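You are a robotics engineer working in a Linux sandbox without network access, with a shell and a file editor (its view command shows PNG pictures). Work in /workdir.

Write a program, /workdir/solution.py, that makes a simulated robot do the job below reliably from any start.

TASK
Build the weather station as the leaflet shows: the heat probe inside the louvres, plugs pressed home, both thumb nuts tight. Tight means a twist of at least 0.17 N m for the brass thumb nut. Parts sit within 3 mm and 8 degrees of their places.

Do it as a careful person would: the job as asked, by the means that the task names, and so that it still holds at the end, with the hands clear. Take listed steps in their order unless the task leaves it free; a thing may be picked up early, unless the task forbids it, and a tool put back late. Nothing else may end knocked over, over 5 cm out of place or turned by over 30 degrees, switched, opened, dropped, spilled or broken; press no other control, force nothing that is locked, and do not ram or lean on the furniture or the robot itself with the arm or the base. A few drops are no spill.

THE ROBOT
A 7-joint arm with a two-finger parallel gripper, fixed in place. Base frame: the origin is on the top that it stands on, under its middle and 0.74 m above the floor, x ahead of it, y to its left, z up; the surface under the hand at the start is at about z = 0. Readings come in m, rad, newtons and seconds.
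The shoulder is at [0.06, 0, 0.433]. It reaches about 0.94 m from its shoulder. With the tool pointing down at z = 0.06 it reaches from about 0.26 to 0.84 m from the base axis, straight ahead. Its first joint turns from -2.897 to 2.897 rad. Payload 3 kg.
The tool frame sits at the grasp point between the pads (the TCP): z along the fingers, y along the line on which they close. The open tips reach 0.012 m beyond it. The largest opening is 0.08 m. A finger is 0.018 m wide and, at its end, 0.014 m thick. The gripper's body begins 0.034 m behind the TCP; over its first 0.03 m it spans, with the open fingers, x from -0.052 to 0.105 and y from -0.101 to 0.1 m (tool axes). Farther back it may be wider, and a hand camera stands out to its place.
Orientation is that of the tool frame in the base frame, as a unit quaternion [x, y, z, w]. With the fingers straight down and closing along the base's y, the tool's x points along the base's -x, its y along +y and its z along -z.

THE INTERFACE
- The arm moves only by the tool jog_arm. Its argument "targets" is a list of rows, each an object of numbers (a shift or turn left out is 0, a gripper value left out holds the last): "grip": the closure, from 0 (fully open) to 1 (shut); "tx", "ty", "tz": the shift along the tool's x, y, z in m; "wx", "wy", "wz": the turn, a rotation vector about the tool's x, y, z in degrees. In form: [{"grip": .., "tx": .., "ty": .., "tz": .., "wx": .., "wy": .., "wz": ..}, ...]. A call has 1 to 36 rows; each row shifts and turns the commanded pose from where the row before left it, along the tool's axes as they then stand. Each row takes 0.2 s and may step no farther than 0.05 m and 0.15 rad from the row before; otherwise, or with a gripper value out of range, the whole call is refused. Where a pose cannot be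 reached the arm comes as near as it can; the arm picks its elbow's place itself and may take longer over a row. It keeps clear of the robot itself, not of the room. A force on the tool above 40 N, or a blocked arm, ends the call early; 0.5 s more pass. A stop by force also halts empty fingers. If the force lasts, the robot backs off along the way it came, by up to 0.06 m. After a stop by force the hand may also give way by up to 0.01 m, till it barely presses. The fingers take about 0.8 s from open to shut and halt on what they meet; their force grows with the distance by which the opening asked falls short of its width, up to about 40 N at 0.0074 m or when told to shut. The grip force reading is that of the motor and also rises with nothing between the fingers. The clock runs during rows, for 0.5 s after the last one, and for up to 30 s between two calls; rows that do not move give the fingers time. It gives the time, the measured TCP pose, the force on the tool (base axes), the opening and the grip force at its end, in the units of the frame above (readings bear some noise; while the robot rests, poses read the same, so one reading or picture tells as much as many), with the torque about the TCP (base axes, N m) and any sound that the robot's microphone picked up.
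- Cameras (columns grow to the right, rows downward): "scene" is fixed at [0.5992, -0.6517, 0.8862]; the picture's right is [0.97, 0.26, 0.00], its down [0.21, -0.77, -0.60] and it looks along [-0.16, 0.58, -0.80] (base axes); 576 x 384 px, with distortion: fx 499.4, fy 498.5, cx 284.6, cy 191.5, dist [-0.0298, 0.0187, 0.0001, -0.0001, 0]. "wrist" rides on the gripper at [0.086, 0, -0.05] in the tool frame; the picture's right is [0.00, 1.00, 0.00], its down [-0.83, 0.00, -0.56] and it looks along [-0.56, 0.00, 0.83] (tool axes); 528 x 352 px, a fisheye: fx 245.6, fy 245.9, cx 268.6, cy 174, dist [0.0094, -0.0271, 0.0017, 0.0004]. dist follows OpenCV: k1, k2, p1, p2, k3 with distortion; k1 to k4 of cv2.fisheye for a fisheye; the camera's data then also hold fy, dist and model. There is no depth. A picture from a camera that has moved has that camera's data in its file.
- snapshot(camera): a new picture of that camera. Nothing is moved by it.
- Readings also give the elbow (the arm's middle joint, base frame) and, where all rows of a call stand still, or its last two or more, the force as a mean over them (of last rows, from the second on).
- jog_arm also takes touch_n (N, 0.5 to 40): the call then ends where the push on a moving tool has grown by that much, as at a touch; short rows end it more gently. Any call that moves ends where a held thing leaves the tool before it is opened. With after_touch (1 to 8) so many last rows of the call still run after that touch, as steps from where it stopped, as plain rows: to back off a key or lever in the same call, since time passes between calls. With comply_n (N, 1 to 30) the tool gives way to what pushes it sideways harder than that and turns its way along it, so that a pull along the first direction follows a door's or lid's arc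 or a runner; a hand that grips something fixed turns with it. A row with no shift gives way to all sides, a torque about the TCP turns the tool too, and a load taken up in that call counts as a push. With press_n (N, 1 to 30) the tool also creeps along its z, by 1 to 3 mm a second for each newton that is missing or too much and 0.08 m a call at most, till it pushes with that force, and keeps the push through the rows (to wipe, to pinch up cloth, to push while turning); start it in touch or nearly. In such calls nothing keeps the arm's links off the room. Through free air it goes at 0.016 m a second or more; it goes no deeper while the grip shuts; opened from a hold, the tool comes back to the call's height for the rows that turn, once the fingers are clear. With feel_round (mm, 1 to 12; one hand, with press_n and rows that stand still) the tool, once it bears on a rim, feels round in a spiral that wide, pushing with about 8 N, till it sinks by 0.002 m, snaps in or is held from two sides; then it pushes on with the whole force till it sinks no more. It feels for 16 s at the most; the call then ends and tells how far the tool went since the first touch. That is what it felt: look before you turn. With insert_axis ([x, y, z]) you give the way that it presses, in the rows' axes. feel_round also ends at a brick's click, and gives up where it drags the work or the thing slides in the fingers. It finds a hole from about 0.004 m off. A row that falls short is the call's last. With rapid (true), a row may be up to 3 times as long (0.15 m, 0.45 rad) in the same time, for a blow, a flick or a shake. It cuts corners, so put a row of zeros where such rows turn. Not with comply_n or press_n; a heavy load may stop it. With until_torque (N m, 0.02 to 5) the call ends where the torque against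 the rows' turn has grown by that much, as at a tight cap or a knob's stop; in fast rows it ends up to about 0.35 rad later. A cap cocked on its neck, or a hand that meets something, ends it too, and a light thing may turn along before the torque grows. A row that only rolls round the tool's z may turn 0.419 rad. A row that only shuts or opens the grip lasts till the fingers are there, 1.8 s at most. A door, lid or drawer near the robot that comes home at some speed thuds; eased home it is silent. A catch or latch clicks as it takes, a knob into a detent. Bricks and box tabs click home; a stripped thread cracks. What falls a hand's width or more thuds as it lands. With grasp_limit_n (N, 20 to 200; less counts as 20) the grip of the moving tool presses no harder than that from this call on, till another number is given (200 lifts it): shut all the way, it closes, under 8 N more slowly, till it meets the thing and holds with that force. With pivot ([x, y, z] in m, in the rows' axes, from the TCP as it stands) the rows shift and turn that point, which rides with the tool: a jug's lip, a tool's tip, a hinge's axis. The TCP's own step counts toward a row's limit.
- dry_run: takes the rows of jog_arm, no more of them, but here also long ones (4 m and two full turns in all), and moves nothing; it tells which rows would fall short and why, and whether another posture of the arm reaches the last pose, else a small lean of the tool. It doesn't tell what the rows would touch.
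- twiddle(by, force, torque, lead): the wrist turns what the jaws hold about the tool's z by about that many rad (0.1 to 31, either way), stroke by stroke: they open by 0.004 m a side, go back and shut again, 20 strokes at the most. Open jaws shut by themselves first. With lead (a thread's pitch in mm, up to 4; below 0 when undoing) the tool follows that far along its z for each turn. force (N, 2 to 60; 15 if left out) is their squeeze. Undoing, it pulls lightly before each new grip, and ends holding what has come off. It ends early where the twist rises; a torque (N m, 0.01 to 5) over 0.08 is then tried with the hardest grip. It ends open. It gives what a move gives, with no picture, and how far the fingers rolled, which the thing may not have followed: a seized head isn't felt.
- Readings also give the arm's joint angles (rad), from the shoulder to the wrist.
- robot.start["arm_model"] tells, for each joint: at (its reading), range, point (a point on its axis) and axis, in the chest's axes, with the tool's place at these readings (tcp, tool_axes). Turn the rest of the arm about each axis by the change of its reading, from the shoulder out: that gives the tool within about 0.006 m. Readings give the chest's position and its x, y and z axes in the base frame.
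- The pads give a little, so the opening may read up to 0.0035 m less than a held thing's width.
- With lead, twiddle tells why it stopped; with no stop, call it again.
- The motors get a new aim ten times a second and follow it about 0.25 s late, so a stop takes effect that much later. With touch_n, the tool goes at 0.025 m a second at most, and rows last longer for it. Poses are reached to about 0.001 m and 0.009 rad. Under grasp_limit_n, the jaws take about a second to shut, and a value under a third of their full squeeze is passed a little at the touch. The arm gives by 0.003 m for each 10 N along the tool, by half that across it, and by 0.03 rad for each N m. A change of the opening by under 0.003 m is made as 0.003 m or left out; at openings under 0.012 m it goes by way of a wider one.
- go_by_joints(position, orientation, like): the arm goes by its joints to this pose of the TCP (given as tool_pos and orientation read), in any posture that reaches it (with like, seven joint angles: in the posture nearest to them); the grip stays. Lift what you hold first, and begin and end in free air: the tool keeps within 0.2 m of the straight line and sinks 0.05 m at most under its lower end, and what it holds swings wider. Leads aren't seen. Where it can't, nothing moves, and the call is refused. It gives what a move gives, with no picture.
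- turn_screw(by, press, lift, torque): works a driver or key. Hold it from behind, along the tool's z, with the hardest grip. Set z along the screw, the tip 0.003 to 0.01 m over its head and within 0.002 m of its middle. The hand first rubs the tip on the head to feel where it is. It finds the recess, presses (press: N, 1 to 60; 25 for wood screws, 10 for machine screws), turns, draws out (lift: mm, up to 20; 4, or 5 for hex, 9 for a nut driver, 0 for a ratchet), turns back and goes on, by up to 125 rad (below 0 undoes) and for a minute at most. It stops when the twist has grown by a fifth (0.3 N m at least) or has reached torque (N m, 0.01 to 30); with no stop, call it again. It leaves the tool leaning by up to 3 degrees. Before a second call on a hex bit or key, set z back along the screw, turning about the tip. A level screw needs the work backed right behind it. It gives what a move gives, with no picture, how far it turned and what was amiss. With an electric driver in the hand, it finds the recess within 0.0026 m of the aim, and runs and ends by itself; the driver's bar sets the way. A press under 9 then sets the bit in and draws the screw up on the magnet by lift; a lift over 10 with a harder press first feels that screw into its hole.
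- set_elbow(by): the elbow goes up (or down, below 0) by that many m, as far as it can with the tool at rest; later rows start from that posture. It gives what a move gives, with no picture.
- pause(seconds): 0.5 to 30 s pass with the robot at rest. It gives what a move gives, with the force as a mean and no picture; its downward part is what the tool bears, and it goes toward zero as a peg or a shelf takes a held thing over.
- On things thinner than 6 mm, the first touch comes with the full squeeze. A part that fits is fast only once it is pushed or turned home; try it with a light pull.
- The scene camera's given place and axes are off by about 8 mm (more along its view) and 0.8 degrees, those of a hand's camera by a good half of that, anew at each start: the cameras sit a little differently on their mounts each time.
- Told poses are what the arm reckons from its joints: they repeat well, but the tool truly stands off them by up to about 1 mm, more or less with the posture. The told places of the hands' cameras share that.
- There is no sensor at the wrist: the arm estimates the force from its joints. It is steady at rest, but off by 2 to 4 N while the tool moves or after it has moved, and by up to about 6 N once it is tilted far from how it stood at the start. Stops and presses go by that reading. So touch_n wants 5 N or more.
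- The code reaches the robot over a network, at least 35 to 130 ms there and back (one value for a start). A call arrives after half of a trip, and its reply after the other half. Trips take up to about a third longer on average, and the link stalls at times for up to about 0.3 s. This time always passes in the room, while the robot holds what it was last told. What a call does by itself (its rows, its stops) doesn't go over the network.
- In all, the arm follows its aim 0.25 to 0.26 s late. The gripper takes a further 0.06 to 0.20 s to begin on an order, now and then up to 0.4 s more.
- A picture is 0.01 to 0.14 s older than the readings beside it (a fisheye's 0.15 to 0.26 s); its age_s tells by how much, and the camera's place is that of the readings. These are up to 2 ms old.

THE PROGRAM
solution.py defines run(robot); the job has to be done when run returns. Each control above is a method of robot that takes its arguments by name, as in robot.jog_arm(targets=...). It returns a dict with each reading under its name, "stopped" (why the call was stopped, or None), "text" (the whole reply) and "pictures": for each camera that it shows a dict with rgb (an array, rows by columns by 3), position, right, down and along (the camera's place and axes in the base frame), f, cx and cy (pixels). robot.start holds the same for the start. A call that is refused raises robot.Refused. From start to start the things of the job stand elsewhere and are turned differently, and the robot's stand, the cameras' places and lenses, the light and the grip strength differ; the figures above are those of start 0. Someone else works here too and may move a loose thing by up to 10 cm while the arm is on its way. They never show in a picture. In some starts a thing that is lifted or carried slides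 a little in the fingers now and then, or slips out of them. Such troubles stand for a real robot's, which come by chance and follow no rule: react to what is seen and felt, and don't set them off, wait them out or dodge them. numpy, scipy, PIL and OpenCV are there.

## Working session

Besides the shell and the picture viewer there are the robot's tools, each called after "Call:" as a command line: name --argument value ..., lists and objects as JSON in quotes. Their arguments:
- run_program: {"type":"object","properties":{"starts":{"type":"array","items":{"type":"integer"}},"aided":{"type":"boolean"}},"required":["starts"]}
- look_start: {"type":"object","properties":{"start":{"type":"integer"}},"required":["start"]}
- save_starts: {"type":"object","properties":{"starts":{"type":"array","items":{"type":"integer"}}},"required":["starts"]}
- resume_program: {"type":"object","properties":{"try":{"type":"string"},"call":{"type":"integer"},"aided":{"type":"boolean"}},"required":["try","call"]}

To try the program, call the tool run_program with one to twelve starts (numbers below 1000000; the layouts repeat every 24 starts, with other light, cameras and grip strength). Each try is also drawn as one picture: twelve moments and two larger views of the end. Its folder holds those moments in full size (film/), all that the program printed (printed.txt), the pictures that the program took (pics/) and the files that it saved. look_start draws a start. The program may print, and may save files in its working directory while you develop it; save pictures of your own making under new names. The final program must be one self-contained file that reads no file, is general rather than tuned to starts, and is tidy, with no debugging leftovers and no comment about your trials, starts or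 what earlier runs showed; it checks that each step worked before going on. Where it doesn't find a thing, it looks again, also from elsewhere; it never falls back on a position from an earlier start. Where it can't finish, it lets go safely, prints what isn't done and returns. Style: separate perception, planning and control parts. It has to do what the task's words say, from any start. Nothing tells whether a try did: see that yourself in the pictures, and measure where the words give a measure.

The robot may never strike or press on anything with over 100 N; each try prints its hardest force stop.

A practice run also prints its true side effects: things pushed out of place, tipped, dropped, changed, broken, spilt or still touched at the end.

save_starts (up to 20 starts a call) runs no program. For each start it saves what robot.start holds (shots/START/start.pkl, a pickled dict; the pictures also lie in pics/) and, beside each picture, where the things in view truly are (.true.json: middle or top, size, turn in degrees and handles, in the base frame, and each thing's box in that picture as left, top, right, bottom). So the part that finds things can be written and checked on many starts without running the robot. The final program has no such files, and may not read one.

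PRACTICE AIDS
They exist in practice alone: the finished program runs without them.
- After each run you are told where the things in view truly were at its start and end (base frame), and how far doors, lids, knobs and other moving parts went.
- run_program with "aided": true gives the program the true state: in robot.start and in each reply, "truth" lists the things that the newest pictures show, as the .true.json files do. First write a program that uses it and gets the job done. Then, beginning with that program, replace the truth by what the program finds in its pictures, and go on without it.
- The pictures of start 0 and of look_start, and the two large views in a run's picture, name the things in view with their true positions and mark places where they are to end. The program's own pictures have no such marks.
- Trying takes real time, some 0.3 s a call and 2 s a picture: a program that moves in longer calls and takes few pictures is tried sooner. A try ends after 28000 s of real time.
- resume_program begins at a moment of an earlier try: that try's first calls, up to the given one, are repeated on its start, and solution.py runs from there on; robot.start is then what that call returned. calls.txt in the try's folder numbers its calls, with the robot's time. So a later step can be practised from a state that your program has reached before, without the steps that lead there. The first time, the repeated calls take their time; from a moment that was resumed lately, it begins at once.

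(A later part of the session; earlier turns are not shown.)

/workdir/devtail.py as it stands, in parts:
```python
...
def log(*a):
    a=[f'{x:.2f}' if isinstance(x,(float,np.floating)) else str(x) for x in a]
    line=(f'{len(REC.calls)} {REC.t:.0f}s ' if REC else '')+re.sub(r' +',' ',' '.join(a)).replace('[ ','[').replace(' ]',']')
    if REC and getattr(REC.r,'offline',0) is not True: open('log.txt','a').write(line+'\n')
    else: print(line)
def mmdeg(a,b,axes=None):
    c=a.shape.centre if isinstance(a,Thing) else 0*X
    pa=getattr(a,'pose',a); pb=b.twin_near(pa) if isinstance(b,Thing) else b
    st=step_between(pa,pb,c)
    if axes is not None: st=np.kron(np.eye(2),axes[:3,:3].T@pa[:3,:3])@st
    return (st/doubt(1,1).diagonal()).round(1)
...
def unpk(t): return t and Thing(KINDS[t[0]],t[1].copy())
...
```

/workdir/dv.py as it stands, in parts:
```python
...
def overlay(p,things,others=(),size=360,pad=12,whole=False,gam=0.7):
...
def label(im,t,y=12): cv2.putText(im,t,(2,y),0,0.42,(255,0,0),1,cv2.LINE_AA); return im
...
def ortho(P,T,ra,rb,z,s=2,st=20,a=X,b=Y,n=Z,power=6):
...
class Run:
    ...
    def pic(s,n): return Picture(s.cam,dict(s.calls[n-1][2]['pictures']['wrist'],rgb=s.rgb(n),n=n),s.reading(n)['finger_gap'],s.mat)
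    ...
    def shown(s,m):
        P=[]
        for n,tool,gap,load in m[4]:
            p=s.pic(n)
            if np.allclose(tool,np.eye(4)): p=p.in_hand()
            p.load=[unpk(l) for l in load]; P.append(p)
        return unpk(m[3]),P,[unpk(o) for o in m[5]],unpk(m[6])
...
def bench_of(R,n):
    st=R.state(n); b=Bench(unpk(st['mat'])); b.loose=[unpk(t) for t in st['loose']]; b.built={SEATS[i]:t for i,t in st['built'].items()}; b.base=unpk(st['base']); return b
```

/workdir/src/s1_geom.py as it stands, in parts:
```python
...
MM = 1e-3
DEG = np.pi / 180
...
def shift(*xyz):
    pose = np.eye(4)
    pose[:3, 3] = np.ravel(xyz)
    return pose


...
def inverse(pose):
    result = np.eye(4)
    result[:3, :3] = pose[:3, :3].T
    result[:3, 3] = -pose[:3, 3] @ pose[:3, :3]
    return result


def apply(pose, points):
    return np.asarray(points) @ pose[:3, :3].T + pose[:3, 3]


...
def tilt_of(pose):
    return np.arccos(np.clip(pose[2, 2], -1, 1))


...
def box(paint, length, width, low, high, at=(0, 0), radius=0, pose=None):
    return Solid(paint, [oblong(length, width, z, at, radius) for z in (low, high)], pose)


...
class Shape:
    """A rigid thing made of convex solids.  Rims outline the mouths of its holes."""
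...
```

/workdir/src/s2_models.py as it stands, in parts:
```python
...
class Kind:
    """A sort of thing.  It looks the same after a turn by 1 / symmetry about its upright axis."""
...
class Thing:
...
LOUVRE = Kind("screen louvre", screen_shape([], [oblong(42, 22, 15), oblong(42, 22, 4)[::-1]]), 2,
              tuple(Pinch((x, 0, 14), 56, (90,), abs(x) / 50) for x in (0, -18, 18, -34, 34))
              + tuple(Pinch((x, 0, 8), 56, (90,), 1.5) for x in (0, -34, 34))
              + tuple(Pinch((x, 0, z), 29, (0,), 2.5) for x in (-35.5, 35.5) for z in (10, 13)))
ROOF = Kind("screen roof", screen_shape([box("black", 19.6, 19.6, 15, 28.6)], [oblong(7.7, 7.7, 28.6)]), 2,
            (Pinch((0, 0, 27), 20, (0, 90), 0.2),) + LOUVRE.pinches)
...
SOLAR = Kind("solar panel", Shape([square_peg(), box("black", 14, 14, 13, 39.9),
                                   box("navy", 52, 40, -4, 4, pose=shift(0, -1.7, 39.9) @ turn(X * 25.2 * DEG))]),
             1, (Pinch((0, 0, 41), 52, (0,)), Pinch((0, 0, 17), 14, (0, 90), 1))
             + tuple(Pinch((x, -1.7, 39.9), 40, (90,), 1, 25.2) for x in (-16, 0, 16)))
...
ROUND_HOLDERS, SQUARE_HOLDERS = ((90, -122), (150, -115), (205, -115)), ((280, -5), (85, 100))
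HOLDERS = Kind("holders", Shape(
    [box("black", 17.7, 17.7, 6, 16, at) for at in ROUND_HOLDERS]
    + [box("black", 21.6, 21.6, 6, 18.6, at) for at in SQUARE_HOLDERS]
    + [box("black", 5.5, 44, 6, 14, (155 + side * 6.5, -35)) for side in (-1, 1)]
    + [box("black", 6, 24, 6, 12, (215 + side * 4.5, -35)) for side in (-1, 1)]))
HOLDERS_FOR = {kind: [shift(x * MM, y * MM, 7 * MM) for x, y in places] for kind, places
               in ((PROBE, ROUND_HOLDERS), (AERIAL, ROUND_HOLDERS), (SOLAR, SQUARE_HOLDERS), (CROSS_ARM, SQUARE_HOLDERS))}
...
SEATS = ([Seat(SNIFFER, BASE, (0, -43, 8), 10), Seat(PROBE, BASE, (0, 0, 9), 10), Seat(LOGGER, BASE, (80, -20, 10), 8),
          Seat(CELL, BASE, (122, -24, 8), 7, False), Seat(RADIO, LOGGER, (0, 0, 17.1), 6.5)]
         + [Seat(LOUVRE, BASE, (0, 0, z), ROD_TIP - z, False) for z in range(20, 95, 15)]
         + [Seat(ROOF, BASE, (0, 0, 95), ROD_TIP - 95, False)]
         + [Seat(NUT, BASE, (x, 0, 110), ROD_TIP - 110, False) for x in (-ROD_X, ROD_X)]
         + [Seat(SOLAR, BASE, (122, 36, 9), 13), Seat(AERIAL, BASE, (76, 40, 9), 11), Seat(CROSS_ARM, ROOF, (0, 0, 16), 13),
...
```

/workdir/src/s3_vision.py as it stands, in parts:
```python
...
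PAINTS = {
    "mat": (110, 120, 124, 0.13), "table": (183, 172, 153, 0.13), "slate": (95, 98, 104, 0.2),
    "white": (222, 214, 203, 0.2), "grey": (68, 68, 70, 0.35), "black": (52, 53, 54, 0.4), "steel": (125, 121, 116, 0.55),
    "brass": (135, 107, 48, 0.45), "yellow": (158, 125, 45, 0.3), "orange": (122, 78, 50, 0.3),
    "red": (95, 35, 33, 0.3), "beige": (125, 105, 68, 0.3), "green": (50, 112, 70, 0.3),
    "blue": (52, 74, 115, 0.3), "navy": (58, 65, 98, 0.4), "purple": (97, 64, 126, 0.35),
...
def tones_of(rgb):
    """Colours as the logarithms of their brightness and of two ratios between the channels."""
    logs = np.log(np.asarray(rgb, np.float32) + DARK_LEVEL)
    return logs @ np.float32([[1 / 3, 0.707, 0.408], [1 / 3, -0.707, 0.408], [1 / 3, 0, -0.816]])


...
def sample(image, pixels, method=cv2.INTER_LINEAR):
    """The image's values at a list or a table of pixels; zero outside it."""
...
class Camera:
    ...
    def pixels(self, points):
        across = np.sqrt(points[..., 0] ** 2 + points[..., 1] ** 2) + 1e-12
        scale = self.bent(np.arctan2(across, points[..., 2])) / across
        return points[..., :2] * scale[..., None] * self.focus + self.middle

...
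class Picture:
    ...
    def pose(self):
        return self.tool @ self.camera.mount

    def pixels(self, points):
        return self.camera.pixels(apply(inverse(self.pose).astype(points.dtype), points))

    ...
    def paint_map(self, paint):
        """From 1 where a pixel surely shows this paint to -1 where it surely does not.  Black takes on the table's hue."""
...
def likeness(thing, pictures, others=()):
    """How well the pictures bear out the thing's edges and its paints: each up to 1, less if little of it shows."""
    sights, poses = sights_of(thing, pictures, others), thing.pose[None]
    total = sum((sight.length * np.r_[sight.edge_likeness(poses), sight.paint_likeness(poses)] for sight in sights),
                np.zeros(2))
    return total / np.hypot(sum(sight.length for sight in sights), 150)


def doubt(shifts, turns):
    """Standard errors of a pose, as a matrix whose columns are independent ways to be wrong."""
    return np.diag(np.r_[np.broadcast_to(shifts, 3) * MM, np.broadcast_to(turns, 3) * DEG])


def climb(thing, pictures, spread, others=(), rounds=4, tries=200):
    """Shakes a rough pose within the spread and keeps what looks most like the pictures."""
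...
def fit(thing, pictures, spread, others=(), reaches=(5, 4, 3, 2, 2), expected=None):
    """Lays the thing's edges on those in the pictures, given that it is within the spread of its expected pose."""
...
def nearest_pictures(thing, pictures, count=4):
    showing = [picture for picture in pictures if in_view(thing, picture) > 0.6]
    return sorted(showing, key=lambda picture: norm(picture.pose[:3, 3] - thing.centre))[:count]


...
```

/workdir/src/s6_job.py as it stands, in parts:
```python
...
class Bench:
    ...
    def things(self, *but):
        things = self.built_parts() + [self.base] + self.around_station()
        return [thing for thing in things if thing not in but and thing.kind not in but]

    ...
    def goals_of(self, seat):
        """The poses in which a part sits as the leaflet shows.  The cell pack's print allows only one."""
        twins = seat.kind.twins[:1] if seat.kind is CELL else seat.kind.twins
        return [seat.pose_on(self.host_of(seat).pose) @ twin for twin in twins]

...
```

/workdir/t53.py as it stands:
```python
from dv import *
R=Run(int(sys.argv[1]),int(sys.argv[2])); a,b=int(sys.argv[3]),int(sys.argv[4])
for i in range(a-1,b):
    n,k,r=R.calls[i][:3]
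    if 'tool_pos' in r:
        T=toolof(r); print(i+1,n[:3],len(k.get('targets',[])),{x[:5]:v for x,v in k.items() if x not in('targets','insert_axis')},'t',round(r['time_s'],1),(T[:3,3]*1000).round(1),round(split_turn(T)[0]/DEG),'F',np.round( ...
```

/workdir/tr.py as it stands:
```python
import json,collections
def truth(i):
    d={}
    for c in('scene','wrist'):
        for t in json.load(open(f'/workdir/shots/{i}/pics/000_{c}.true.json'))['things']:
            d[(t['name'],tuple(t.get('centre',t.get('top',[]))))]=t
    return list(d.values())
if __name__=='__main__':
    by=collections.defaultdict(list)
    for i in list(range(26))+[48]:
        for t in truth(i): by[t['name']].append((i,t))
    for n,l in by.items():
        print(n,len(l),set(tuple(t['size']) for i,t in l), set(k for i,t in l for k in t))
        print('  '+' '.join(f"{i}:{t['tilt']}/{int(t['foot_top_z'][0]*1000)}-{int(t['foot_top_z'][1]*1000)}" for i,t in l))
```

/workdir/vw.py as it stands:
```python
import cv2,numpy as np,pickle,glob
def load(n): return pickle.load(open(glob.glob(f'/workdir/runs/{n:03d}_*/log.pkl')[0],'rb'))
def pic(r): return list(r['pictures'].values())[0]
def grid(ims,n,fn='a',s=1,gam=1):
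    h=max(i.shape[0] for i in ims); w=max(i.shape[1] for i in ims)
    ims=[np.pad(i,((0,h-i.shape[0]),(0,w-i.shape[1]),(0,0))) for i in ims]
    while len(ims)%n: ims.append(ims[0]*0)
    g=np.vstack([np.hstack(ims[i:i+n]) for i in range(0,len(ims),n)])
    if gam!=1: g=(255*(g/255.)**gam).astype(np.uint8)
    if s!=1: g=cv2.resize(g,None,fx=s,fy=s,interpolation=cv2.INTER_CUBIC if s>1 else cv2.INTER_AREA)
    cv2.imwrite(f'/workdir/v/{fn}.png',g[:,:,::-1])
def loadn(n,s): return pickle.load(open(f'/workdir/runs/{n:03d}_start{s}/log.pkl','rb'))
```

```bash
cd /workdir && cat > t55.py <<'E'
from dv import *
for s in (100,101,104,105,115,120,121):
    R=Run(19,s); b=bench_of(R,30); P=[R.pic(n) for n in R.shots if n<=26][2:]; o=[]
    for t in b.loose:
        if t.kind in (ROOF,LOUVRE):
            Q=nearest_pictures(t,P); oth=b.things(t)
            a,c=[likeness(Thing(k,t.pose),Q,oth) for k in (LOUVRE,ROOF)]
            o.append(f"{t.kind.name[7:9]} {a[0]:.2f}/{c[0]:.2f} p{a[1]:.2f}/{c[1]:.2f}")
    print(s,' | '.join(o))
    o=[]
    for m in R.shows:
        if m[2]=='AB' and unpk(m[3]).kind in (ROOF,LOUVRE) and len(m[4])<3:
            t,Q,oth,_=R.shown(m); a,c=[likeness(Thing(k,t.pose),Q,oth) for k in (LOUVRE,ROOF)]
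            o.append(f"{t.kind.name[7:9]} {a[0]:.2f}/{c[0]:.2f}")
    print('    ',' | '.join(o))
E
python t55.py
```

```text
100 ro 0.62/0.67 p0.80/0.83 | lo 0.67/0.56 p0.74/0.58 | lo 0.65/0.55 p0.71/0.60 | lo 0.64/0.59 p0.83/0.64 | lo 0.59/0.49 p0.75/0.57 | lo 0.63/0.54 p0.51/0.38
     lo 0.77/0.69 | lo 0.81/0.69 | lo 0.81/0.72 | lo 0.82/0.71 | lo 0.84/0.78 | lo 0.86/0.77 | ro 0.68/0.74 | ro 0.74/0.78
101 ro 0.74/0.63 p0.65/0.54 | lo 0.70/0.60 p0.76/0.59 | lo 0.71/0.60 p0.65/0.53 | lo 0.72/0.60 p0.55/0.39 | lo 0.67/0.57 p0.71/0.65 | lo 0.56/0.59 p0.51/0.56
     lo 0.82/0.71 | lo 0.80/0.67 | lo 0.80/0.84 | lo 0.80/0.70 | lo 0.81/0.70 | lo 0.33/0.33 | lo 0.71/0.59 | lo 0.20/0.16 | lo 0.75/0.64
104 ro 0.66/0.71 p0.44/0.49 | lo 0.73/0.62 p0.53/0.46 | lo 0.67/0.58 p0.44/0.34 | lo 0.70/0.59 p0.32/0.19 | lo 0.64/0.57 p0.44/0.30 | lo 0.66/0.57 p0.18/0.12
     lo 0.84/0.73 | lo 0.80/0.69 | lo 0.84/0.75 | lo 0.83/0.75 | lo 0.87/0.78 | lo 0.86/0.78 | ro 0.73/0.78 | ro 0.78/0.81
105 ro 0.63/0.67 p0.75/0.78 | lo 0.72/0.61 p0.79/0.60 | lo 0.72/0.62 p0.73/0.61 | lo 0.63/0.55 p0.83/0.66 | lo 0.62/0.54 p0.76/0.59 | lo 0.65/0.54 p0.17/0.07
     lo 0.85/0.73 | lo 0.80/0.69 | lo 0.79/0.67 | lo 0.77/0.69 | lo 0.50/0.45 | lo 0.47/0.43 | lo 0.72/0.65 | lo 0.63/0.55 | lo 0.74/0.66 | lo 0.83/0.72 | ro 0.68/0.74 | ro 0.73/0.76
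115 ro 0.68/0.59 p0.63/0.51 | lo 0.72/0.60 p0.37/0.31 | lo 0.68/0.57 p-0.03/-0.08 | lo 0.66/0.56 p-0.12/-0.10 | lo 0.61/0.64 p0.01/0.11 | lo 0.62/0.54 p-0.13/-0.13
     lo 0.79/0.67 | lo 0.79/0.66 | lo 0.78/0.66 | lo 0.81/0.68 | lo 0.67/0.72 | lo 0.68/0.71 | lo 0.67/0.71 | lo 0.64/0.69 | lo 0.72/0.75 | lo 0.61/0.65 | lo 0.89/0.77 | lo 0.83/0.72 | ro 0.71/0.76 | ro 0.78/0.80
120 ro 0.61/0.65 p0.77/0.82 | lo 0.67/0.57 p0.77/0.60 | lo 0.68/0.58 p0.73/0.59 | lo 0.65/0.57 p0.82/0.68 | lo 0.65/0.56 p0.77/0.64 | lo 0.61/0.51 p0.51/0.40
     lo 0.82/0.71 | lo 0.78/0.66 | lo 0.87/0.79 | lo 0.83/0.74 | lo 0.82/0.71 | ro 0.70/0.75 | ro 0.78/0.81
121 ro 0.64/0.55 p0.46/0.33 | lo 0.65/0.56 p0.26/0.16 | lo 0.52/0.56 p0.11/0.20 | lo 0.63/0.52 p-0.17/-0.18 | lo 0.55/0.48 p-0.12/-0.14 | lo 0.50/0.42 p-0.00/-0.07
     lo 0.76/0.65 | lo 0.79/0.82 | lo 0.81/0.69 | lo 0.77/0.67 | lo 0.65/0.57
```

```bash
cd /workdir && sed -n '99,211p' src/s3_vision.py; cat > t56.py <<'E'
from dv import *
for s in (104,105,115,121):
    R=Run(19,s); b=bench_of(R,30); P=[R.pic(n) for n in R.shots if n<=26][2:]; o=[]
    for t in b.loose:
        if t.kind in (ROOF,LOUVRE):
            p=nearest_pictures(t,P)[0]; q=p.pixels(apply(t.pose,np.array([[x,y,15] for x in(-20,0,20) for y in(-17,17)])*MM))
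            o.append(f"{np.median(sample(p.rgb,q),0).astype(int)} {np.median(sample(p.tones,q),0).round(2)} {sample(p.paint_map('white'),q).mean():.2f}")
    print(s,' | '.join(o[1:]))
print(tones_of(PAINTS['white'][:3]),tones_of(PAINTS['table'][:3]))
E
python t56.py
```

```text
class Picture:
    """One picture and the maps of colours and edges that are drawn from it."""

    def __init__(self, camera, data, gap, mat=None, held=None):
        self.camera, self.data, self.rgb, self.gap, self.mat = camera, data, data["rgb"], gap, mat
        self.tool = camera.told_pose(data) @ inverse(camera.told_mount)
        self.load = [held.at(self.tool @ held.pose)] if held else []
        self.paint_maps = {}

    def renewed(self, mat):
        """The picture as it is read with the camera's latest data and with the mat in this place."""
        return Picture(self.camera, self.data, self.gap, mat)

    def in_hand(self):
        """The picture in the tool's frame, where the fingers and what they hold stand still."""
        picture = self.renewed(self.mat.at(inverse(self.tool) @ self.mat.pose))
        picture.tool, picture.usable = np.eye(4), self.camera.field
        return picture

    @property
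    def pose(self):
        return self.tool @ self.camera.mount

    def pixels(self, points):
        return self.camera.pixels(apply(inverse(self.pose).astype(points.dtype), points))

    def covered(self, shape, pose):
        """A mask of the pixels that a shape in this pose fills."""
        view, rays = inverse(pose) @ self.pose, self.camera.rays[1::3, 1::3]
        hidden = shape.hides(view[:3, 3], apply(view, 2 * rays.reshape(-1, 3)))
        return cv2.resize(np.uint8(hidden).reshape(rays.shape[:2]), tuple(self.camera.size)) > 0

    @cached_property
    def usable(self):
        """1 where the picture shows the room, 0 on the robot and outside the lens's circle."""
        hand = Shape(hand_shape(round(self.gap / MM)).solids[:7])
        robot = self.covered(STAND.shape, np.eye(4)) | self.covered(hand, self.tool)
        return self.camera.field * cv2.erode(np.uint8(~robot), np.ones((7, 7)))

    @cached_property
    def sharp(self):
        return blurred(self.rgb, 0.6)

    @cached_property
    def grain(self):
        """The usual step between neighbouring pixels where there is no edge."""
        return max(np.median(norm(self.sharp[:, 1:] - self.sharp[:, :-1])[self.usable[:, 1:] > 0]), 1.0)

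    @cached_property
    def edge_map(self):
        """The doubled direction of the edge at each pixel, as long as the edge is distinct."""
        smooth = blurred(self.rgb, 0.9)
        right, down = (cv2.Sobel(smooth, -1, *order, scale=1 / 8) for order in ((1, 0), (0, 1)))
        rr, rd, dd = (np.einsum("ijk,ijk->ij", a, b) for a, b in ((right, right), (right, down), (down, down)))
        scale = np.maximum(rr + dd, 0.5 * cv2.dilate(rr + dd, np.ones((3, 3)))) + 6 + self.grain ** 2
        return np.stack([dd - rr, -2 * rd], -1) * (self.usable / scale)[..., None]

    @cached_property
    def soft_edge_map(self):
        return blurred(self.edge_map, 1.6)

    def grounds(self):
        """Masks of where the mat and the table would show if nothing lay on them."""
        pose = np.float32(inverse(self.mat.pose) @ self.pose)
        rays = self.camera.rays @ pose[:3, :3].T
        spots = pose[:2, 3] + rays[..., :2] * ((pose[2, 3] - MAT_TOP / 2) / np.maximum(-rays[..., 2:], 1e-3))
        outside = np.maximum(np.abs(spots[..., 0]) - MAT_SIZE[0] / 2, np.abs(spots[..., 1]) - MAT_SIZE[1] / 2)
        in_front = (spots[..., 1] < 0) & (np.abs(spots[..., 0]) < MAT_SIZE[0] / 2) & (outside < 0.2)
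        return {"mat": outside < 6 * MM, "table": outside > -6 * MM, "open table": (outside > 0) & in_front}

    @cached_property
    def tones(self):
        """The tones with the colour cast and the broad shadows taken out."""
        tones = tones_of(blurred(self.rgb, 1.0) * self.camera.gains)
        grounds = self.grounds()
        on_mat, on_table = (grounds[name][::4, ::4] for name in ("mat", "open table"))
        excess = tones[::4, ::4] - np.where(on_mat[..., None], *tones_of([PAINTS["mat"][:3], PAINTS["table"][:3]]))
        plain = np.exp(-(norm(excess[..., 1:]) / 0.03) ** 2) * self.usable[::4, ::4] * (0.2 + (on_mat | on_table))
        light = np.sum(plain * excess[..., 0]) / (plain.sum() + 1e-6)
        for sigma, tolerance in ((12, 0.6), (6, 0.3), (4, 0.2)):
            weight = plain * np.exp(-((excess[..., 0] - light) / tolerance) ** 2)
            light = light + blurred(weight * (excess[..., 0] - light), sigma) / (blurred(weight, sigma) + 0.02)
        darkest, brightest = tones_of([PAINTS["black"][:3], PAINTS["white"][:3]])[:, 0] + [-0.2, 0.1]
        tones[..., 0] = np.clip(tones[..., 0] - cv2.resize(np.float32(light), tuple(self.camera.size)), darkest, brightest)
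        return tones

    @cached_property
    def ground_match(self):
        grounds = self.grounds()
        return np.maximum(*(paint_match(self.tones, name) * grounds[name] for name in ("mat", "table")))

    def paint_map(self, paint):
        """From 1 where a pixel surely shows this paint to -1 where it surely does not.  Black takes on the table's hue."""
        if paint not in self.paint_maps:
            match = paint_match(self.tones, paint)
            if paint == "black":
                match = np.maximum(match, paint_match(self.tones - TABLE_HUE, paint))
            self.paint_maps[paint] = np.int8((210 * match / (match + 2 * self.ground_match + 0.05) - 100) * self.usable)
        return self.paint_maps[paint] * np.float32(0.01)


def balance_colours(picture):
    """Sets the camera's gains so that mat and table show in their known colours."""
    grounds, smooth = picture.grounds(), blurred(picture.rgb, 1.5)
    fair = (picture.usable > 0) & (smooth.max(-1) < 245)
    ratios = np.vstack([np.log(PAINTS[paint][:3] / (smooth[grounds[name] & fair] + 1))
                        for paint, name in (("mat", "mat"), ("table", "open table"))])
    casts = ratios - ratios.mean(1, keepdims=True)
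    cast = np.median(casts, 0)
    for _ in range(5):
        cast = np.average(casts, 0, np.exp(-(norm(casts - cast) / 0.025) ** 2))
    picture.camera.gains = np.float32(np.exp(cast + np.median(ratios.mean(1))))

104 [175 160 142] [5.48 0.03 0.07] 0.76 | [247 236 217] [5.52 0.   0.04] 0.37 | [254 254 249] [ 5.48 -0.03 -0.03] -0.76 | [254 252 234] [ 5.52 -0.02  0.01] -0.12 | [255 255 245] [ 5.5  -0.03 -0.01] -0.66
105 [226 233 238] [5.52 0.03 0.06] 0.98 | [164 168 169] [5.5  0.03 0.08] 0.83 | [209 215 220] [5.52 0.03 0.06] 0.97 | [166 170 171] [5.52 0.03 0.07] 0.93 | [113 113 110] [5.22 0.04 0.11] -0.94
115 [204 191 176] [5.43 0.03 0.07] 0.79 | [255 255 254] [ 5.35 -0.01 -0.02] -0.61 | [251 246 237] [5.51 0.   0.02] 0.24 | [254 250 243] [ 5.44 -0.    0.01] 0.10 | [255 254 255] [ 5.39 -0.01 -0.02] -0.58
121 [158 149 134] [5.36 0.03 0.08] 0.08 | [246 241 231] [5.44 0.01 0.02] 0.50 | [254 254 254] [ 5.4  -0.01 -0.02] -0.40 | [255 255 254] [ 5.42 -0.01 -0.02] -0.54 | [192 182 165] [5.37 0.03 0.07] 0.63
[5.42 0.02 0.05] [5.2  0.04 0.11]
```

```bash
cd /workdir && awk '$1>=626 && $1<=702' runs/019_start100/log.txt | grep -v " base " | cut -c1-130 | head -60; python - <<'E'
from dv import *
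R=Run(19,100); print([n for n in R.shots if 626<n<702])
ims=[]
for m in R.shows:
    if 626<m[1]<702 and m[2] in('held','AB'):
        t,P,o,_=R.shown(m); ims.append(label(overlay(P[-1],[t],size=260,pad=45),f'{m[1]} {m[2]}'))
grid(ims[:15],5)
E
```

```text
626 1405s nut 0.68 [1.2 -0.4 -0.8] 
626 1405s ===== 13 solar panel real 4136 cpu 326
626 1405s plan 55
630 1419s take cost 2.69 w 40 open 52 lean 24 pitch 30 at [16. -2. 40.]
630 1419s seen 0.98 0.69 [1.2 -3.2 0.3 -11.4 3. 0.5] 
633 1425s seen 0.95 0.72 [-0.1 0.1 -0.2 0.4 0.5 0.5] 
637 1430s shut 39.20
639 1433s held [0.69 0.72 0.71] [-1.9 0.3 1.6 -0.8 3.7 0.3]
643 1443s held [0.74 0.7 0.69] [0.2 0.1 -0. -0.5 0.7 -0.5]
645 1447s held [0.75 0.72 0.71] [-0.1 0. 0. -0.1 -0.1 -0.2]
649 1454s poke [-0.54 -0.09 7.76] 0.30
649 1454s poke [-0.54 -0.09 7.76] 0.30
650 1457s poke [-0.48 -0.16 -1.74] 0.33
651 1458s  s -3.0/-0
652 1460s  s -4.2/-1
653 1461s  s -5.1/-1
658 1476s SETBACK it did not sit right
658 1476s plan 107
662 1485s take cost 1.30 w 52 open 64 lean 30 pitch 30 at [0. 0. 41.]
662 1485s seen 0.55 0.51 [-3.6 3. -9.2 10.5 10.4 4.4] 
662 1485s SETBACK it lay otherwise than it had seemed
668 1498s plan 12
672 1511s take cost 2.89 w 52 open 64 lean 28 pitch 40 at [0. 0. 41.]
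672 1511s seen 1.05 0.77 [3.7 2.3 -4.1 3.7 -10.9 -3.] 
675 1517s seen 1.09 0.80 [0. 0.2 0.5 1.7 0.2 -0.1] 
679 1522s shut 51.50
681 1525s held [0.69 0.64 0.65] [0.4 0.2 0.3 -0.1 -0.2 0.8]
685 1531s held [0.71 0.74 0.73] [-0.5 -0.2 1.3 0.1 2.9 0.1]
687 1535s held [0.73 0.68 0.68] [0.1 -0.1 0. 0.2 -0.1 0.2]
691 1542s poke [0.18 -0.72 7.78] 0.37
691 1542s poke [0.18 -0.72 7.78] 0.37
692 1545s poke [-0.11 -0.55 -1.92] 0.37
693 1546s  s -3.0/-1
694 1547s  s -3.9/-1
695 1549s  s -4.9/-1
696 1550s  s -6.2/-1
701 1564s SETBACK it did not sit right
701 1564s plan 107
[628, 630, 633, 639, 641, 643, 645, 660, 662, 664, 666, 668, 670, 672, 675, 681, 683, 685, 687]
```

View /workdir/v/a.png

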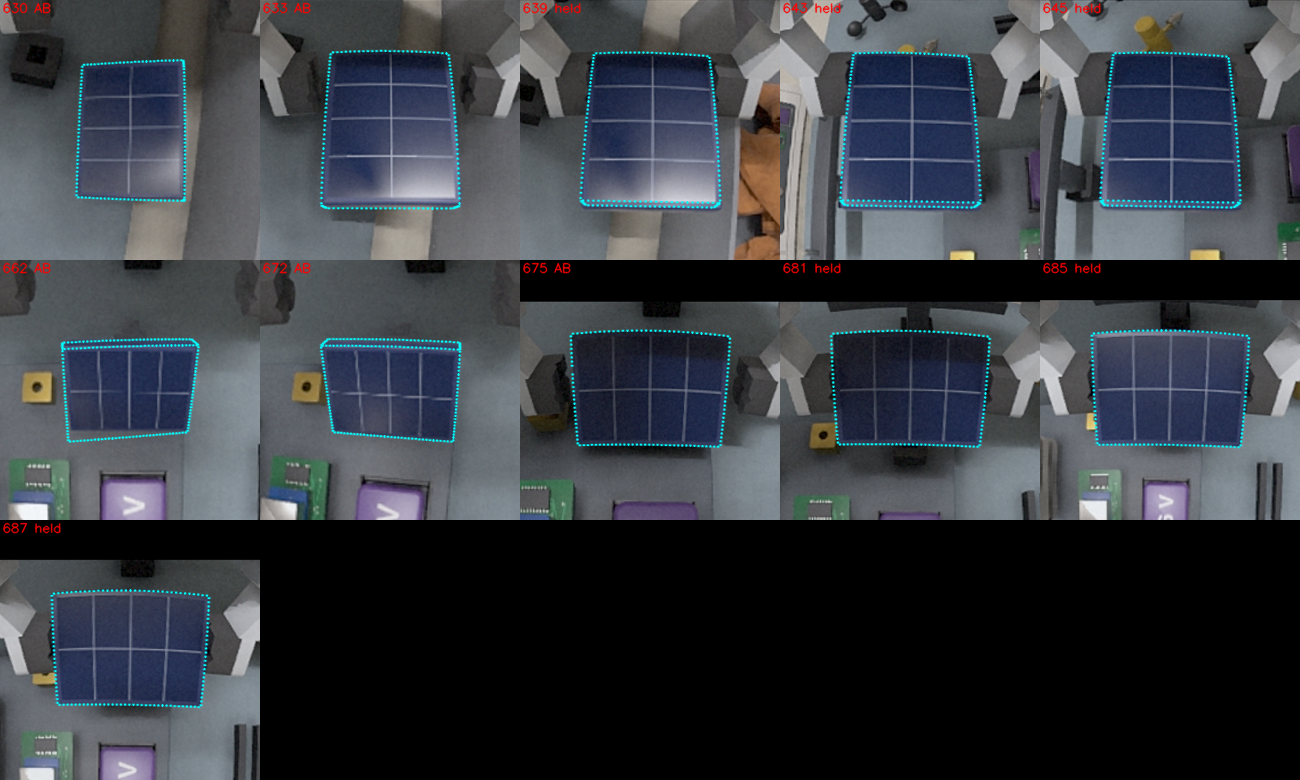

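```bash
cd /workdir; python - <<'E'
from dv import *
R=Run(19,100); b=bench_of(R,626); t=[t for t in b.loose if t.kind is SOLAR][0]
print(mmdeg(Thing(SOLAR,b.mat.pose@HOLDERS_FOR[SOLAR][0]),t), tilt_of(t.pose)/DEG, t.centre)
P=[R.pic(n) for n in R.shots if n<=26][2:]; Q=nearest_pictures(t,P)
ims=[label(overlay(p,[t],size=260,pad=30),str(p.data['n'])) for p in Q]+[label(overlay(R.pic(628),[t],size=260,pad=45),'628')]
m=[m for m in R.shows if m[1]==672][0]; t=unpk(m[3]); print(tilt_of(t.pose)/DEG,mmdeg(Thing(SOLAR,b.goals_of(SEATS[13])[0]),t))
ims+=[label(overlay(R.pic(n),[t],size=260,pad=30),str(n)) for n in (660,664,666,668,670)]
grid(ims,5)
E
grep -n "HOLDERS_FOR\|^PARKINGS\|^SEATS" -A4 src/s2_models.py | head -50
```

```text
[ 54.1 -28.9   1.  -25.  -37.6  93.8] 39.97810278052123 [ 0.7  -0.31  0.03]
14.297792855811114 [ -1.    6.2 -13.3  14.4   0.2   0.1]
267:HOLDERS_FOR = {kind: [shift(x * MM, y * MM, 7 * MM) for x, y in places] for kind, places
268-               in ((PROBE, ROUND_HOLDERS), (AERIAL, ROUND_HOLDERS), (SOLAR, SQUARE_HOLDERS), (CROSS_ARM, SQUARE_HOLDERS))}
269-LEAFLET = Kind("leaflet", Shape([Solid("white", [oblong(424, 140, 0, (0, 243)), oblong(424, 8, 272, (0, 309))])],
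270-                                spacing=5 * MM))
271-BIN = Kind("bin", Shape([box("slate", 232, 300, 0, 68, (483, -20))], spacing=4 * MM))
--
292:SEATS = ([Seat(SNIFFER, BASE, (0, -43, 8), 10), Seat(PROBE, BASE, (0, 0, 9), 10), Seat(LOGGER, BASE, (80, -20, 10), 8),
293-          Seat(CELL, BASE, (122, -24, 8), 7, False), Seat(RADIO, LOGGER, (0, 0, 17.1), 6.5)]
294-         + [Seat(LOUVRE, BASE, (0, 0, z), ROD_TIP - z, False) for z in range(20, 95, 15)]
295-         + [Seat(ROOF, BASE, (0, 0, 95), ROD_TIP - 95, False)]
296-         + [Seat(NUT, BASE, (x, 0, 110), ROD_TIP - 110, False) for x in (-ROD_X, ROD_X)]
--
301:PARKINGS = [Seat(kind, HOLDERS, tuple(holder[:3, 3] / MM), 9 if kind.is_round else 11.6, False, heading)
302:            for kind, holders in HOLDERS_FOR.items() for holder in holders for heading in range(0, 360 // kind.symmetry, 90)]
```

View /workdir/v/a.png

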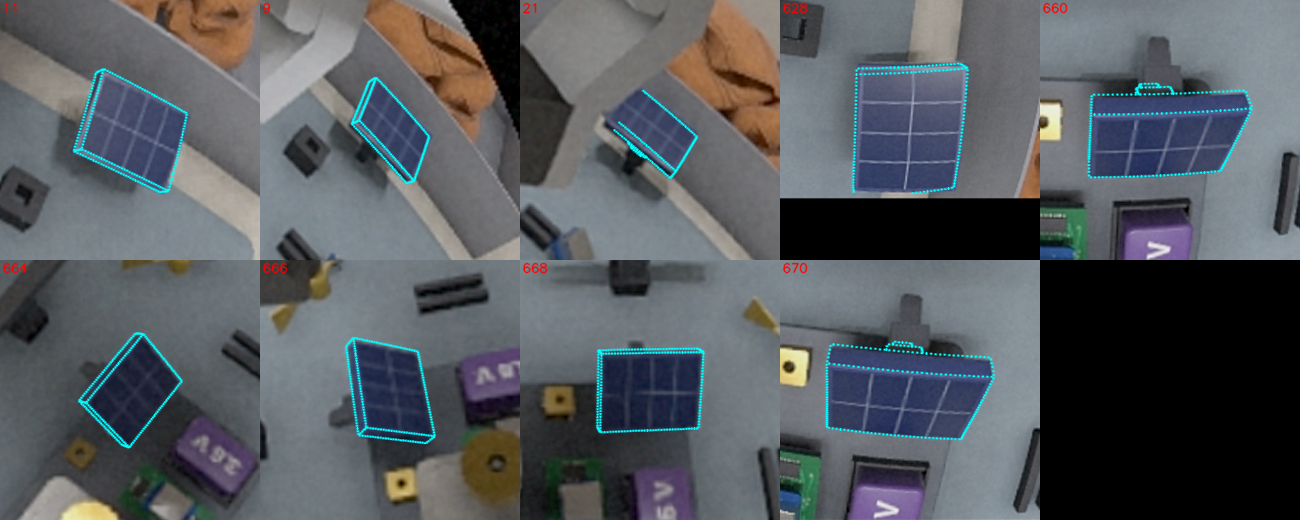

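```bash
cd /workdir
python - <<'E'
from dv import *
R=Run(19,100); ims=[]
for m in R.shows:
    if (905<m[1]<945 or 1030<m[1]<1060) and m[2] in('held','host'):
        t,P,o,h=R.shown(m)
        if m[2]=='held': ims.append(label(overlay(P[-1],[t],size=260,pad=25),f'{m[1]} {m[2]}'))
        else: ims.append(label(overlay(P[-1],[t,h],size=260,pad=25),f'{m[1]} {m[2]}'))
grid(ims[:15],5)
E
awk '$1>=905 && $1<=943' runs/019_start100/log.txt | cut -c1-110; sed -n '247,250p;258,266p' src/s2_models.py
```

```text
908 2135s base 8 0.54 [-0.9 0.8 -1.3 -0.4 -0.3 0.2]
908 2135s plan 62
912 2164s take cost 6.66 w 8 open 20 lean -13 pitch 80 at [-7. 0. 53.]
912 2164s seen 1.25 0.72 [-0. 0.4 0.8 0.1 0.1 -0.] 
915 2170s seen 1.12 0.43 [0.1 0. -0. 0. -0. -0.] 
919 2175s shut 6.80
921 2178s held [0.38 0.3 0.33] [-0.4 -0. -0.2 -0.1 0.3 -0.3]
926 2192s held [0.38 0.28 0.35] [-0. -0.1 -0.1 0.1 0.4 0.5]
926 2192s host 0.73 [1.2 1. 1.6 0.2 -0.1 -0.1]
928 2195s held [0.27 0.31 0.33] [0.7 -0.2 -5.6 0.1 -7.3 0.5]
928 2195s host 0.73 [1.2 1.1 1.3 0.2 -0.1 -0.1]
932 2202s poke [1.01 -0.37 4.69] 0.27
932 2202s poke [1.01 -0.37 4.69] 0.27
933 2204s poke [1.61 -1.13 -0.3] 0.43
934 2205s  s -0.6/7
935 2206s  s -0.8/10
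939 2213s SETBACK it lay awkwardly
940 2215s plan 502
AERIAL = Kind("stub aerial", Shape([plug_pin("brass", 5, 11), turned("black", (11, 12.6), (32, 12.6), (37.4, 8)),
                                    turned("black", (37.4, 7.6), (80.2, 5.5), (83, 2.5))]),
              24, (Pinch((0, 0, 27), 13), Pinch((0, 0, 52), 7.7, cost=0.3)))
CROSS_ARM = Kind("cross arm", Shape([square_peg(), box("black", 14, 14, 13, 37.5), box("grey", 107.6, 14, 37.5, 46.5)] + [
# The mat, and in its frame the base and the holders that are fixed to it and the room that is kept free around it.
BASE_ON_MAT = shift(-42 * MM, -25 * MM, 7.5 * MM)
MAT = Kind("mat", Shape([box("mat", *MAT_SIZE / MM, 0, MAT_TOP / MM, radius=10)], spacing=6 * MM))
ROUND_HOLDERS, SQUARE_HOLDERS = ((90, -122), (150, -115), (205, -115)), ((280, -5), (85, 100))
HOLDERS = Kind("holders", Shape(
    [box("black", 17.7, 17.7, 6, 16, at) for at in ROUND_HOLDERS]
    + [box("black", 21.6, 21.6, 6, 18.6, at) for at in SQUARE_HOLDERS]
    + [box("black", 5.5, 44, 6, 14, (155 + side * 6.5, -35)) for side in (-1, 1)]
    + [box("black", 6, 24, 6, 12, (215 + side * 4.5, -35)) for side in (-1, 1)]))
```

View /workdir/v/a.png

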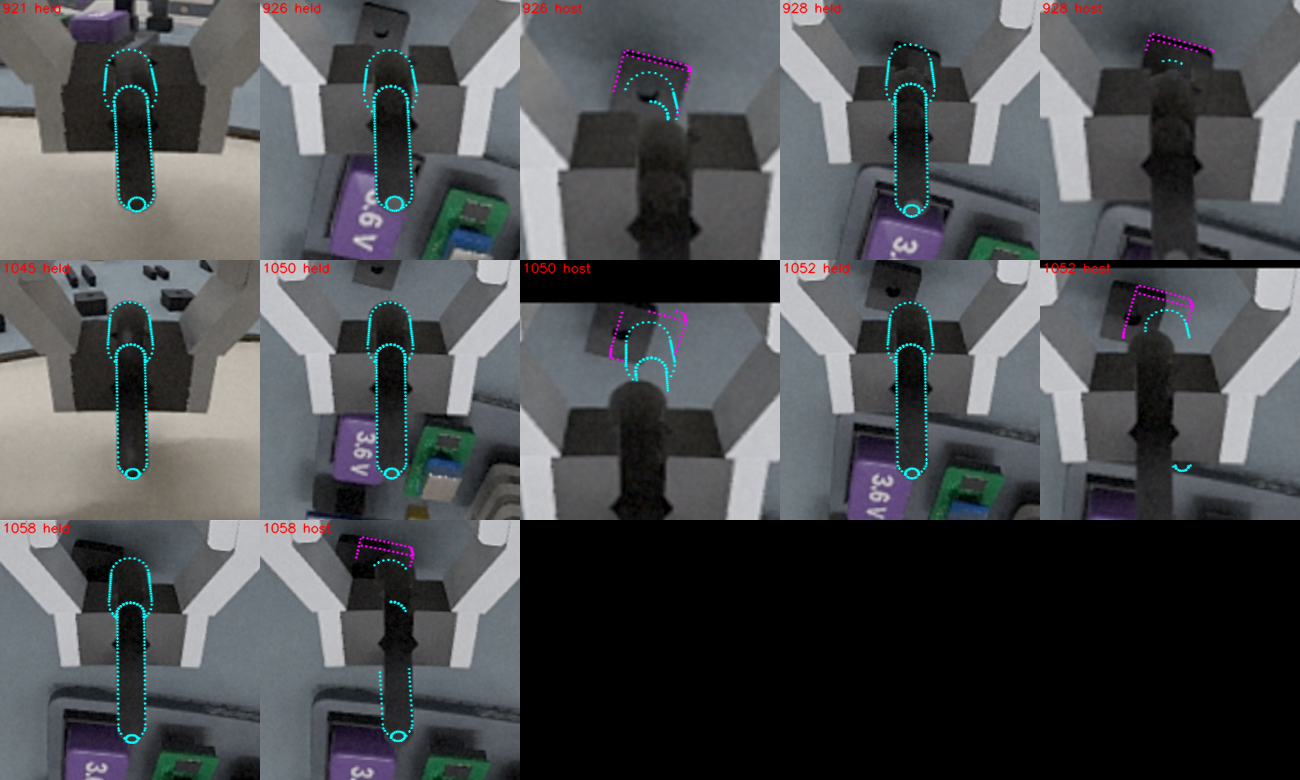

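```bash
cd /workdir && cat > t57.py <<'E'
from dv import *
ims=[]
for s in (100,101,104,105,115,120,121):
    R=Run(19,s); b=bench_of(R,30); P=[R.pic(n) for n in R.shots if n<=26][2:]; o=[]
    for at,w,h in [(a,17.7,16) for a in ROUND_HOLDERS]+[(a,21.6,18.6) for a in SQUARE_HOLDERS]:
        t=Thing(Kind('h',Shape([box('black',w,w,6,h)])),b.mat.pose@shift(at[0]*MM,at[1]*MM,0)); Q=nearest_pictures(t,P,5)
        f=fit(climb(t,Q,doubt((3,3,.1),.01),b.loose),Q,doubt((3,3,.3),.1),b.loose); o.append(f"{mmdeg(t,f)[:2]} {likeness(f,Q,b.loose)[0]:.2f}")
    print(s,' '.join(o))
    if s in(100,115): ims.append(ortho(P,b.mat.pose,(60,240),(-150,-90),16,s=6,st=10))
R=Run(19,100)
for m in R.shows:
    if m[2]=='host' and m[1] in(926,1050,1100,1102,1103,1104,1105):
        t,P,o,h=R.shown(m); print(m[1],(inverse(R.mat.pose)@t.pose)[:3,3]/MM,mmdeg(Thing(HOLDERS,R.mat.pose),h))
        if m[1]==1050: ims+=[overlay(p,[Thing(HOLDERS,R.mat.pose)],size=1,whole=True) for p in P]
ims=ims[:2]+[np.hstack(ims[2:])]
grid(ims,1)
E
python t57.py
```

```text
100 [0.4 0.4] 0.67 [0.5 0.5] 0.66 [0.  0.7] 0.68 [-0.2  0.1] 0.75 [0.5 0.3] 0.53
101 [-0.6 -0.2] 0.56 [-1.  -0.2] 0.52 [ 0.5 -0.5] 0.61 [ 0.5 -0.1] 0.70 [-0.7 -0.5] 0.48
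104 [ 0.1 -0.2] 0.68 [-0.  -0.3] 0.68 [-0.  -0.1] 0.69 [ 0.1 -0.1] 0.70 [ 0.2 -0.5] 0.59
105 [ 0.1 -0.2] 0.64 [-0.4 -0.5] 0.59 [0.4 0.2] 0.62 [1.1 0.1] 0.72 [-0.3 -1.5] 0.50
115 [-0.8  0. ] 0.58 [-1.4 -0.2] 0.51 [0.9 0. ] 0.58 [0.8 0.2] 0.57 [-0.2 -1.7] 0.43
120 [0.  0.2] 0.68 [0.1 0.2] 0.68 [-0. -0.] 0.70 [-0.1 -0.3] 0.67 [0.2 0.4] 0.56
121 [-0.3 -0.1] 0.54 [-1.2 -0.4] 0.52 [ 0.4 -0.5] 0.63 [ 0.3 -0.3] 0.66 [-0.8 -0.5] 0.46
926 [  91.07 -120.89    8.07] [ 1.2  1.   1.6  0.2 -0.1 -0.1]
1050 [  87.91 -123.6    10.91] [-1.  -2.5  3.  -0.9 -0.5 -0.6]
1104 [  86.52 -123.23    9.98] [ 0.4 -1.4  1.3  0.2 -0.8 -0.9]
```

View /workdir/v/a.png

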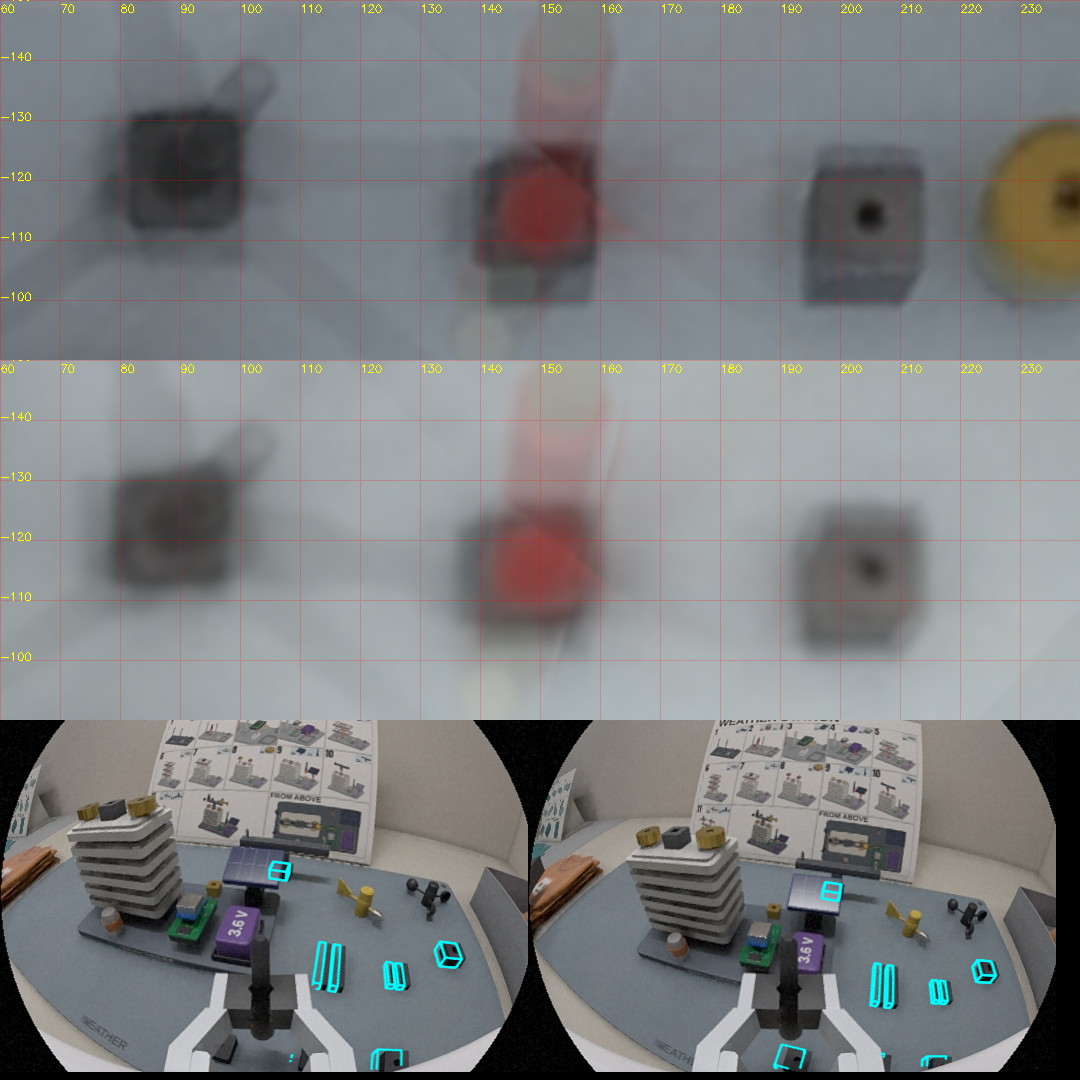

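```bash
cd /workdir && cat > t58.py <<'E'
import glob,re
for f in sorted(glob.glob('runs/01[6-9]_*/log.txt')):
    step=''; o=[]
    for l in open(f):
        if '=====' in l: step=l.split()[3]
        if ' held [' in l:
            v=[float(x) for x in re.findall(r'-?\d+\.?\d*',l.split('held')[1])]
            if max(v[1:3])>v[0]: o.append(f"s{step}#{l.split()[0]} {v[0]:.2f}>{max(v[1:3]):.2f} x{v[3]:.0f} z{v[5]:.0f} r{v[7]:.0f}")
    if o: print(f[5:-8],' | '.join(o[:9]),len(o))
E
python t58.py; python t53.py 19 100 1046 1050 j;python t53.py 19 100 922 926 j; python t53.py 19 100 1100 1104 j
```

```text
017_start0 s3#707 0.60>0.62 x-4 z1 r-10 1
017_start22 s3#176 0.16>0.55 x-2 z3 r3 1
017_start3 s2#327 0.19>0.41 x-1 z3 r0 | s3#419 0.53>0.55 x-2 z1 r-3 | s3#448 0.59>0.68 x-3 z1 r-4 | s4#611 0.53>0.56 x0 z1 r-3 | s4#1275 0.34>0.51 x-1 z4 r11 5
017_start4 s4#235 0.44>0.52 x-6 z2 r8 | s4#241 0.41>0.44 x1 z2 r17 | s4#372 0.46>0.52 x-2 z-2 r-34 | s5#1478 0.48>0.68 x2 z1 r-0 4
017_start5 s4#893 0.31>0.45 x-3 z2 r-9 1
018_start1 s3#202 0.56>0.63 x-3 z3 r4 | s5#293 0.53>0.74 x-2 z-1 r1 | s11#748 0.25>0.45 x-0 z3 r8 | s11#768 0.49>0.50 x2 z0 r7 | s11#891 0.43>0.44 x2 z1 r2 5
018_start19 s13#936 0.68>0.69 x2 z2 r2 1
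018_start2 s1#76 0.60>0.63 x1 z2 r1 | s3#147 0.46>0.75 x-0 z3 r1 | s3#186 0.29>0.42 x-2 z3 r8 | s3#214 0.67>0.68 x-6 z4 r-1 | s6#341 0.16>0.73 x-0 z5 r-0 | s13#1006 0.70>0.72 x-1 z1 r3 | s14#1036 0.32>0.36 x-1 z4 r-3 | s16#1118 0.32>0.58 x1 z-0 r-1 8
018_start23 s0#38 0.48>0.54 x4 z0 r0 | s0#51 0.35>0.55 x0 z-2 r1 | s0#148 0.44>0.55 x-10 z5 r-14 | s2#231 0.48>0.56 x1 z-2 r0 | s11#524 0.31>0.52 x-0 z1 r-1 | s13#1013 0.65>0.66 x-2 z1 r0 6
018_start4 s3#210 0.68>0.72 x-1 z2 r-1 1
019_start100 s0#38 0.39>0.40 x1 z-2 r1 | s3#163 0.62>0.68 x-3 z2 r-0 | s3#167 0.63>0.65 x-3 z1 r-7 | s13#639 0.69>0.72 x-2 z2 r4 | s13#685 0.71>0.74 x-0 z1 r3 | s13#733 0.62>0.63 x-0 z1 r-1 | s13#822 0.48>0.65 x-0 z3 r2 | s14#886 0.67>0.68 x0 z-1 r-1 | s14#928 0.27>0.33 x1 z-6 r-7 17
019_start101 s0#38 0.49>0.54 x4 z-1 r1 | s3#139 0.58>0.62 x1 z-0 r1 2
019_start104 s4#174 0.29>0.48 x-1 z-1 r6 1
019_start105 s13#745 0.37>0.55 x3 z1 r-0 1
019_start113 s6#273 0.19>0.62 x0 z3 r-0 | s7#296 0.67>0.75 x-1 z-1 r0 2
019_start115 s3#202 0.50>0.72 x0 z3 r-1 | s9#430 0.36>0.78 x2 z0 r0 | s10#460 0.23>0.50 x7 z-2 r-8 | s13#749 0.42>0.71 x2 z2 r2 4
019_start120 s0#38 0.28>0.39 x1 z-3 r-1 | s2#138 0.37>0.55 x-2 z-1 r-0 | s6#270 0.11>0.71 x0 z7 r0 | s13#665 0.70>0.71 x-1 z-1 r0 4
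019_start121 s2#99 0.44>0.53 x2 z0 r0 | s2#104 0.42>0.50 x-1 z3 r-1 | s3#162 0.63>0.65 x-1 z1 r2 | s6#377 0.50>0.76 x2 z2 r-3 4
1046 jog 36 {} t 2566.1 [ 477.6 -230.6   89.9] -106 F [-0. -0.  2.] gap 6.8  [-1.44  1.08  0.53  1.94  0.75  1.22  0.24]
1047 jog 7 {} t 2568.1 [ 484.6 -220.1   83.8] -120 F [-1. -3.  2.] gap 6.8  [-1.42  1.15  0.51  1.89  0.81  1.3   0.41]
1049 jog 8 {} t 2570.4 [ 457.7 -203.1  113.7] -120 F [ 0. -3.  2.] gap 6.8  [-1.47  1.03  0.52  2.04  0.82  1.3   0.38]
922 jog 36 {} t 2186.7 [ 467.  -250.5   90.3] -88 F [-1. -3.  2.] gap 6.8  [-1.    0.83  0.12  2.01  1.03  1.24 -0.21]
923 jog 11 {} t 2189.5 [ 478.2 -228.8   85.8] -120 F [-1. -3.  2.] gap 6.8  [-1.    0.94  0.11  1.94  1.1   1.42  0.28]
925 jog 8 {} t 2191.8 [ 457.4 -203.3  114.9] -121 F [ 0. -3.  2.] gap 6.8  [-1.01  0.82  0.11  2.1   1.11  1.41  0.26]
1100 jog 2 {} t 2713.9 [ 456.1 -201.    74.9] -120 F [ 1. -1.  2.] gap 6.7  [-1.41  1.08  0.46  2.02  0.86  1.24  0.3 ]
1101 jog 2 {} t 2714.9 [ 456.  -201.2   73.7] -120 F [ 2. -1.  3.] gap 6.7  [-1.4   1.08  0.46  2.01  0.85  1.24  0.31]
1102 jog 11 {'touch': 7.0} t 2717.3 [ 456.3 -200.9   69.8] -120 F [ 0. -1.  6.] gap 6.7  row 9: the force on the tool changed by as much a [-1.4   1.09  0.45  2.    0.85  1.24  0.31]
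1103 jog 8 {'press': 12, 'feel_': 4} t 2730.1 [ 461.  -206.1   57.9] -120 F [-0. -2.  6.] gap 6.7  row 8: it sank and bears again, or is held from t [-1.38  1.14  0.43  1.94  0.85  1.28  0.31]
```

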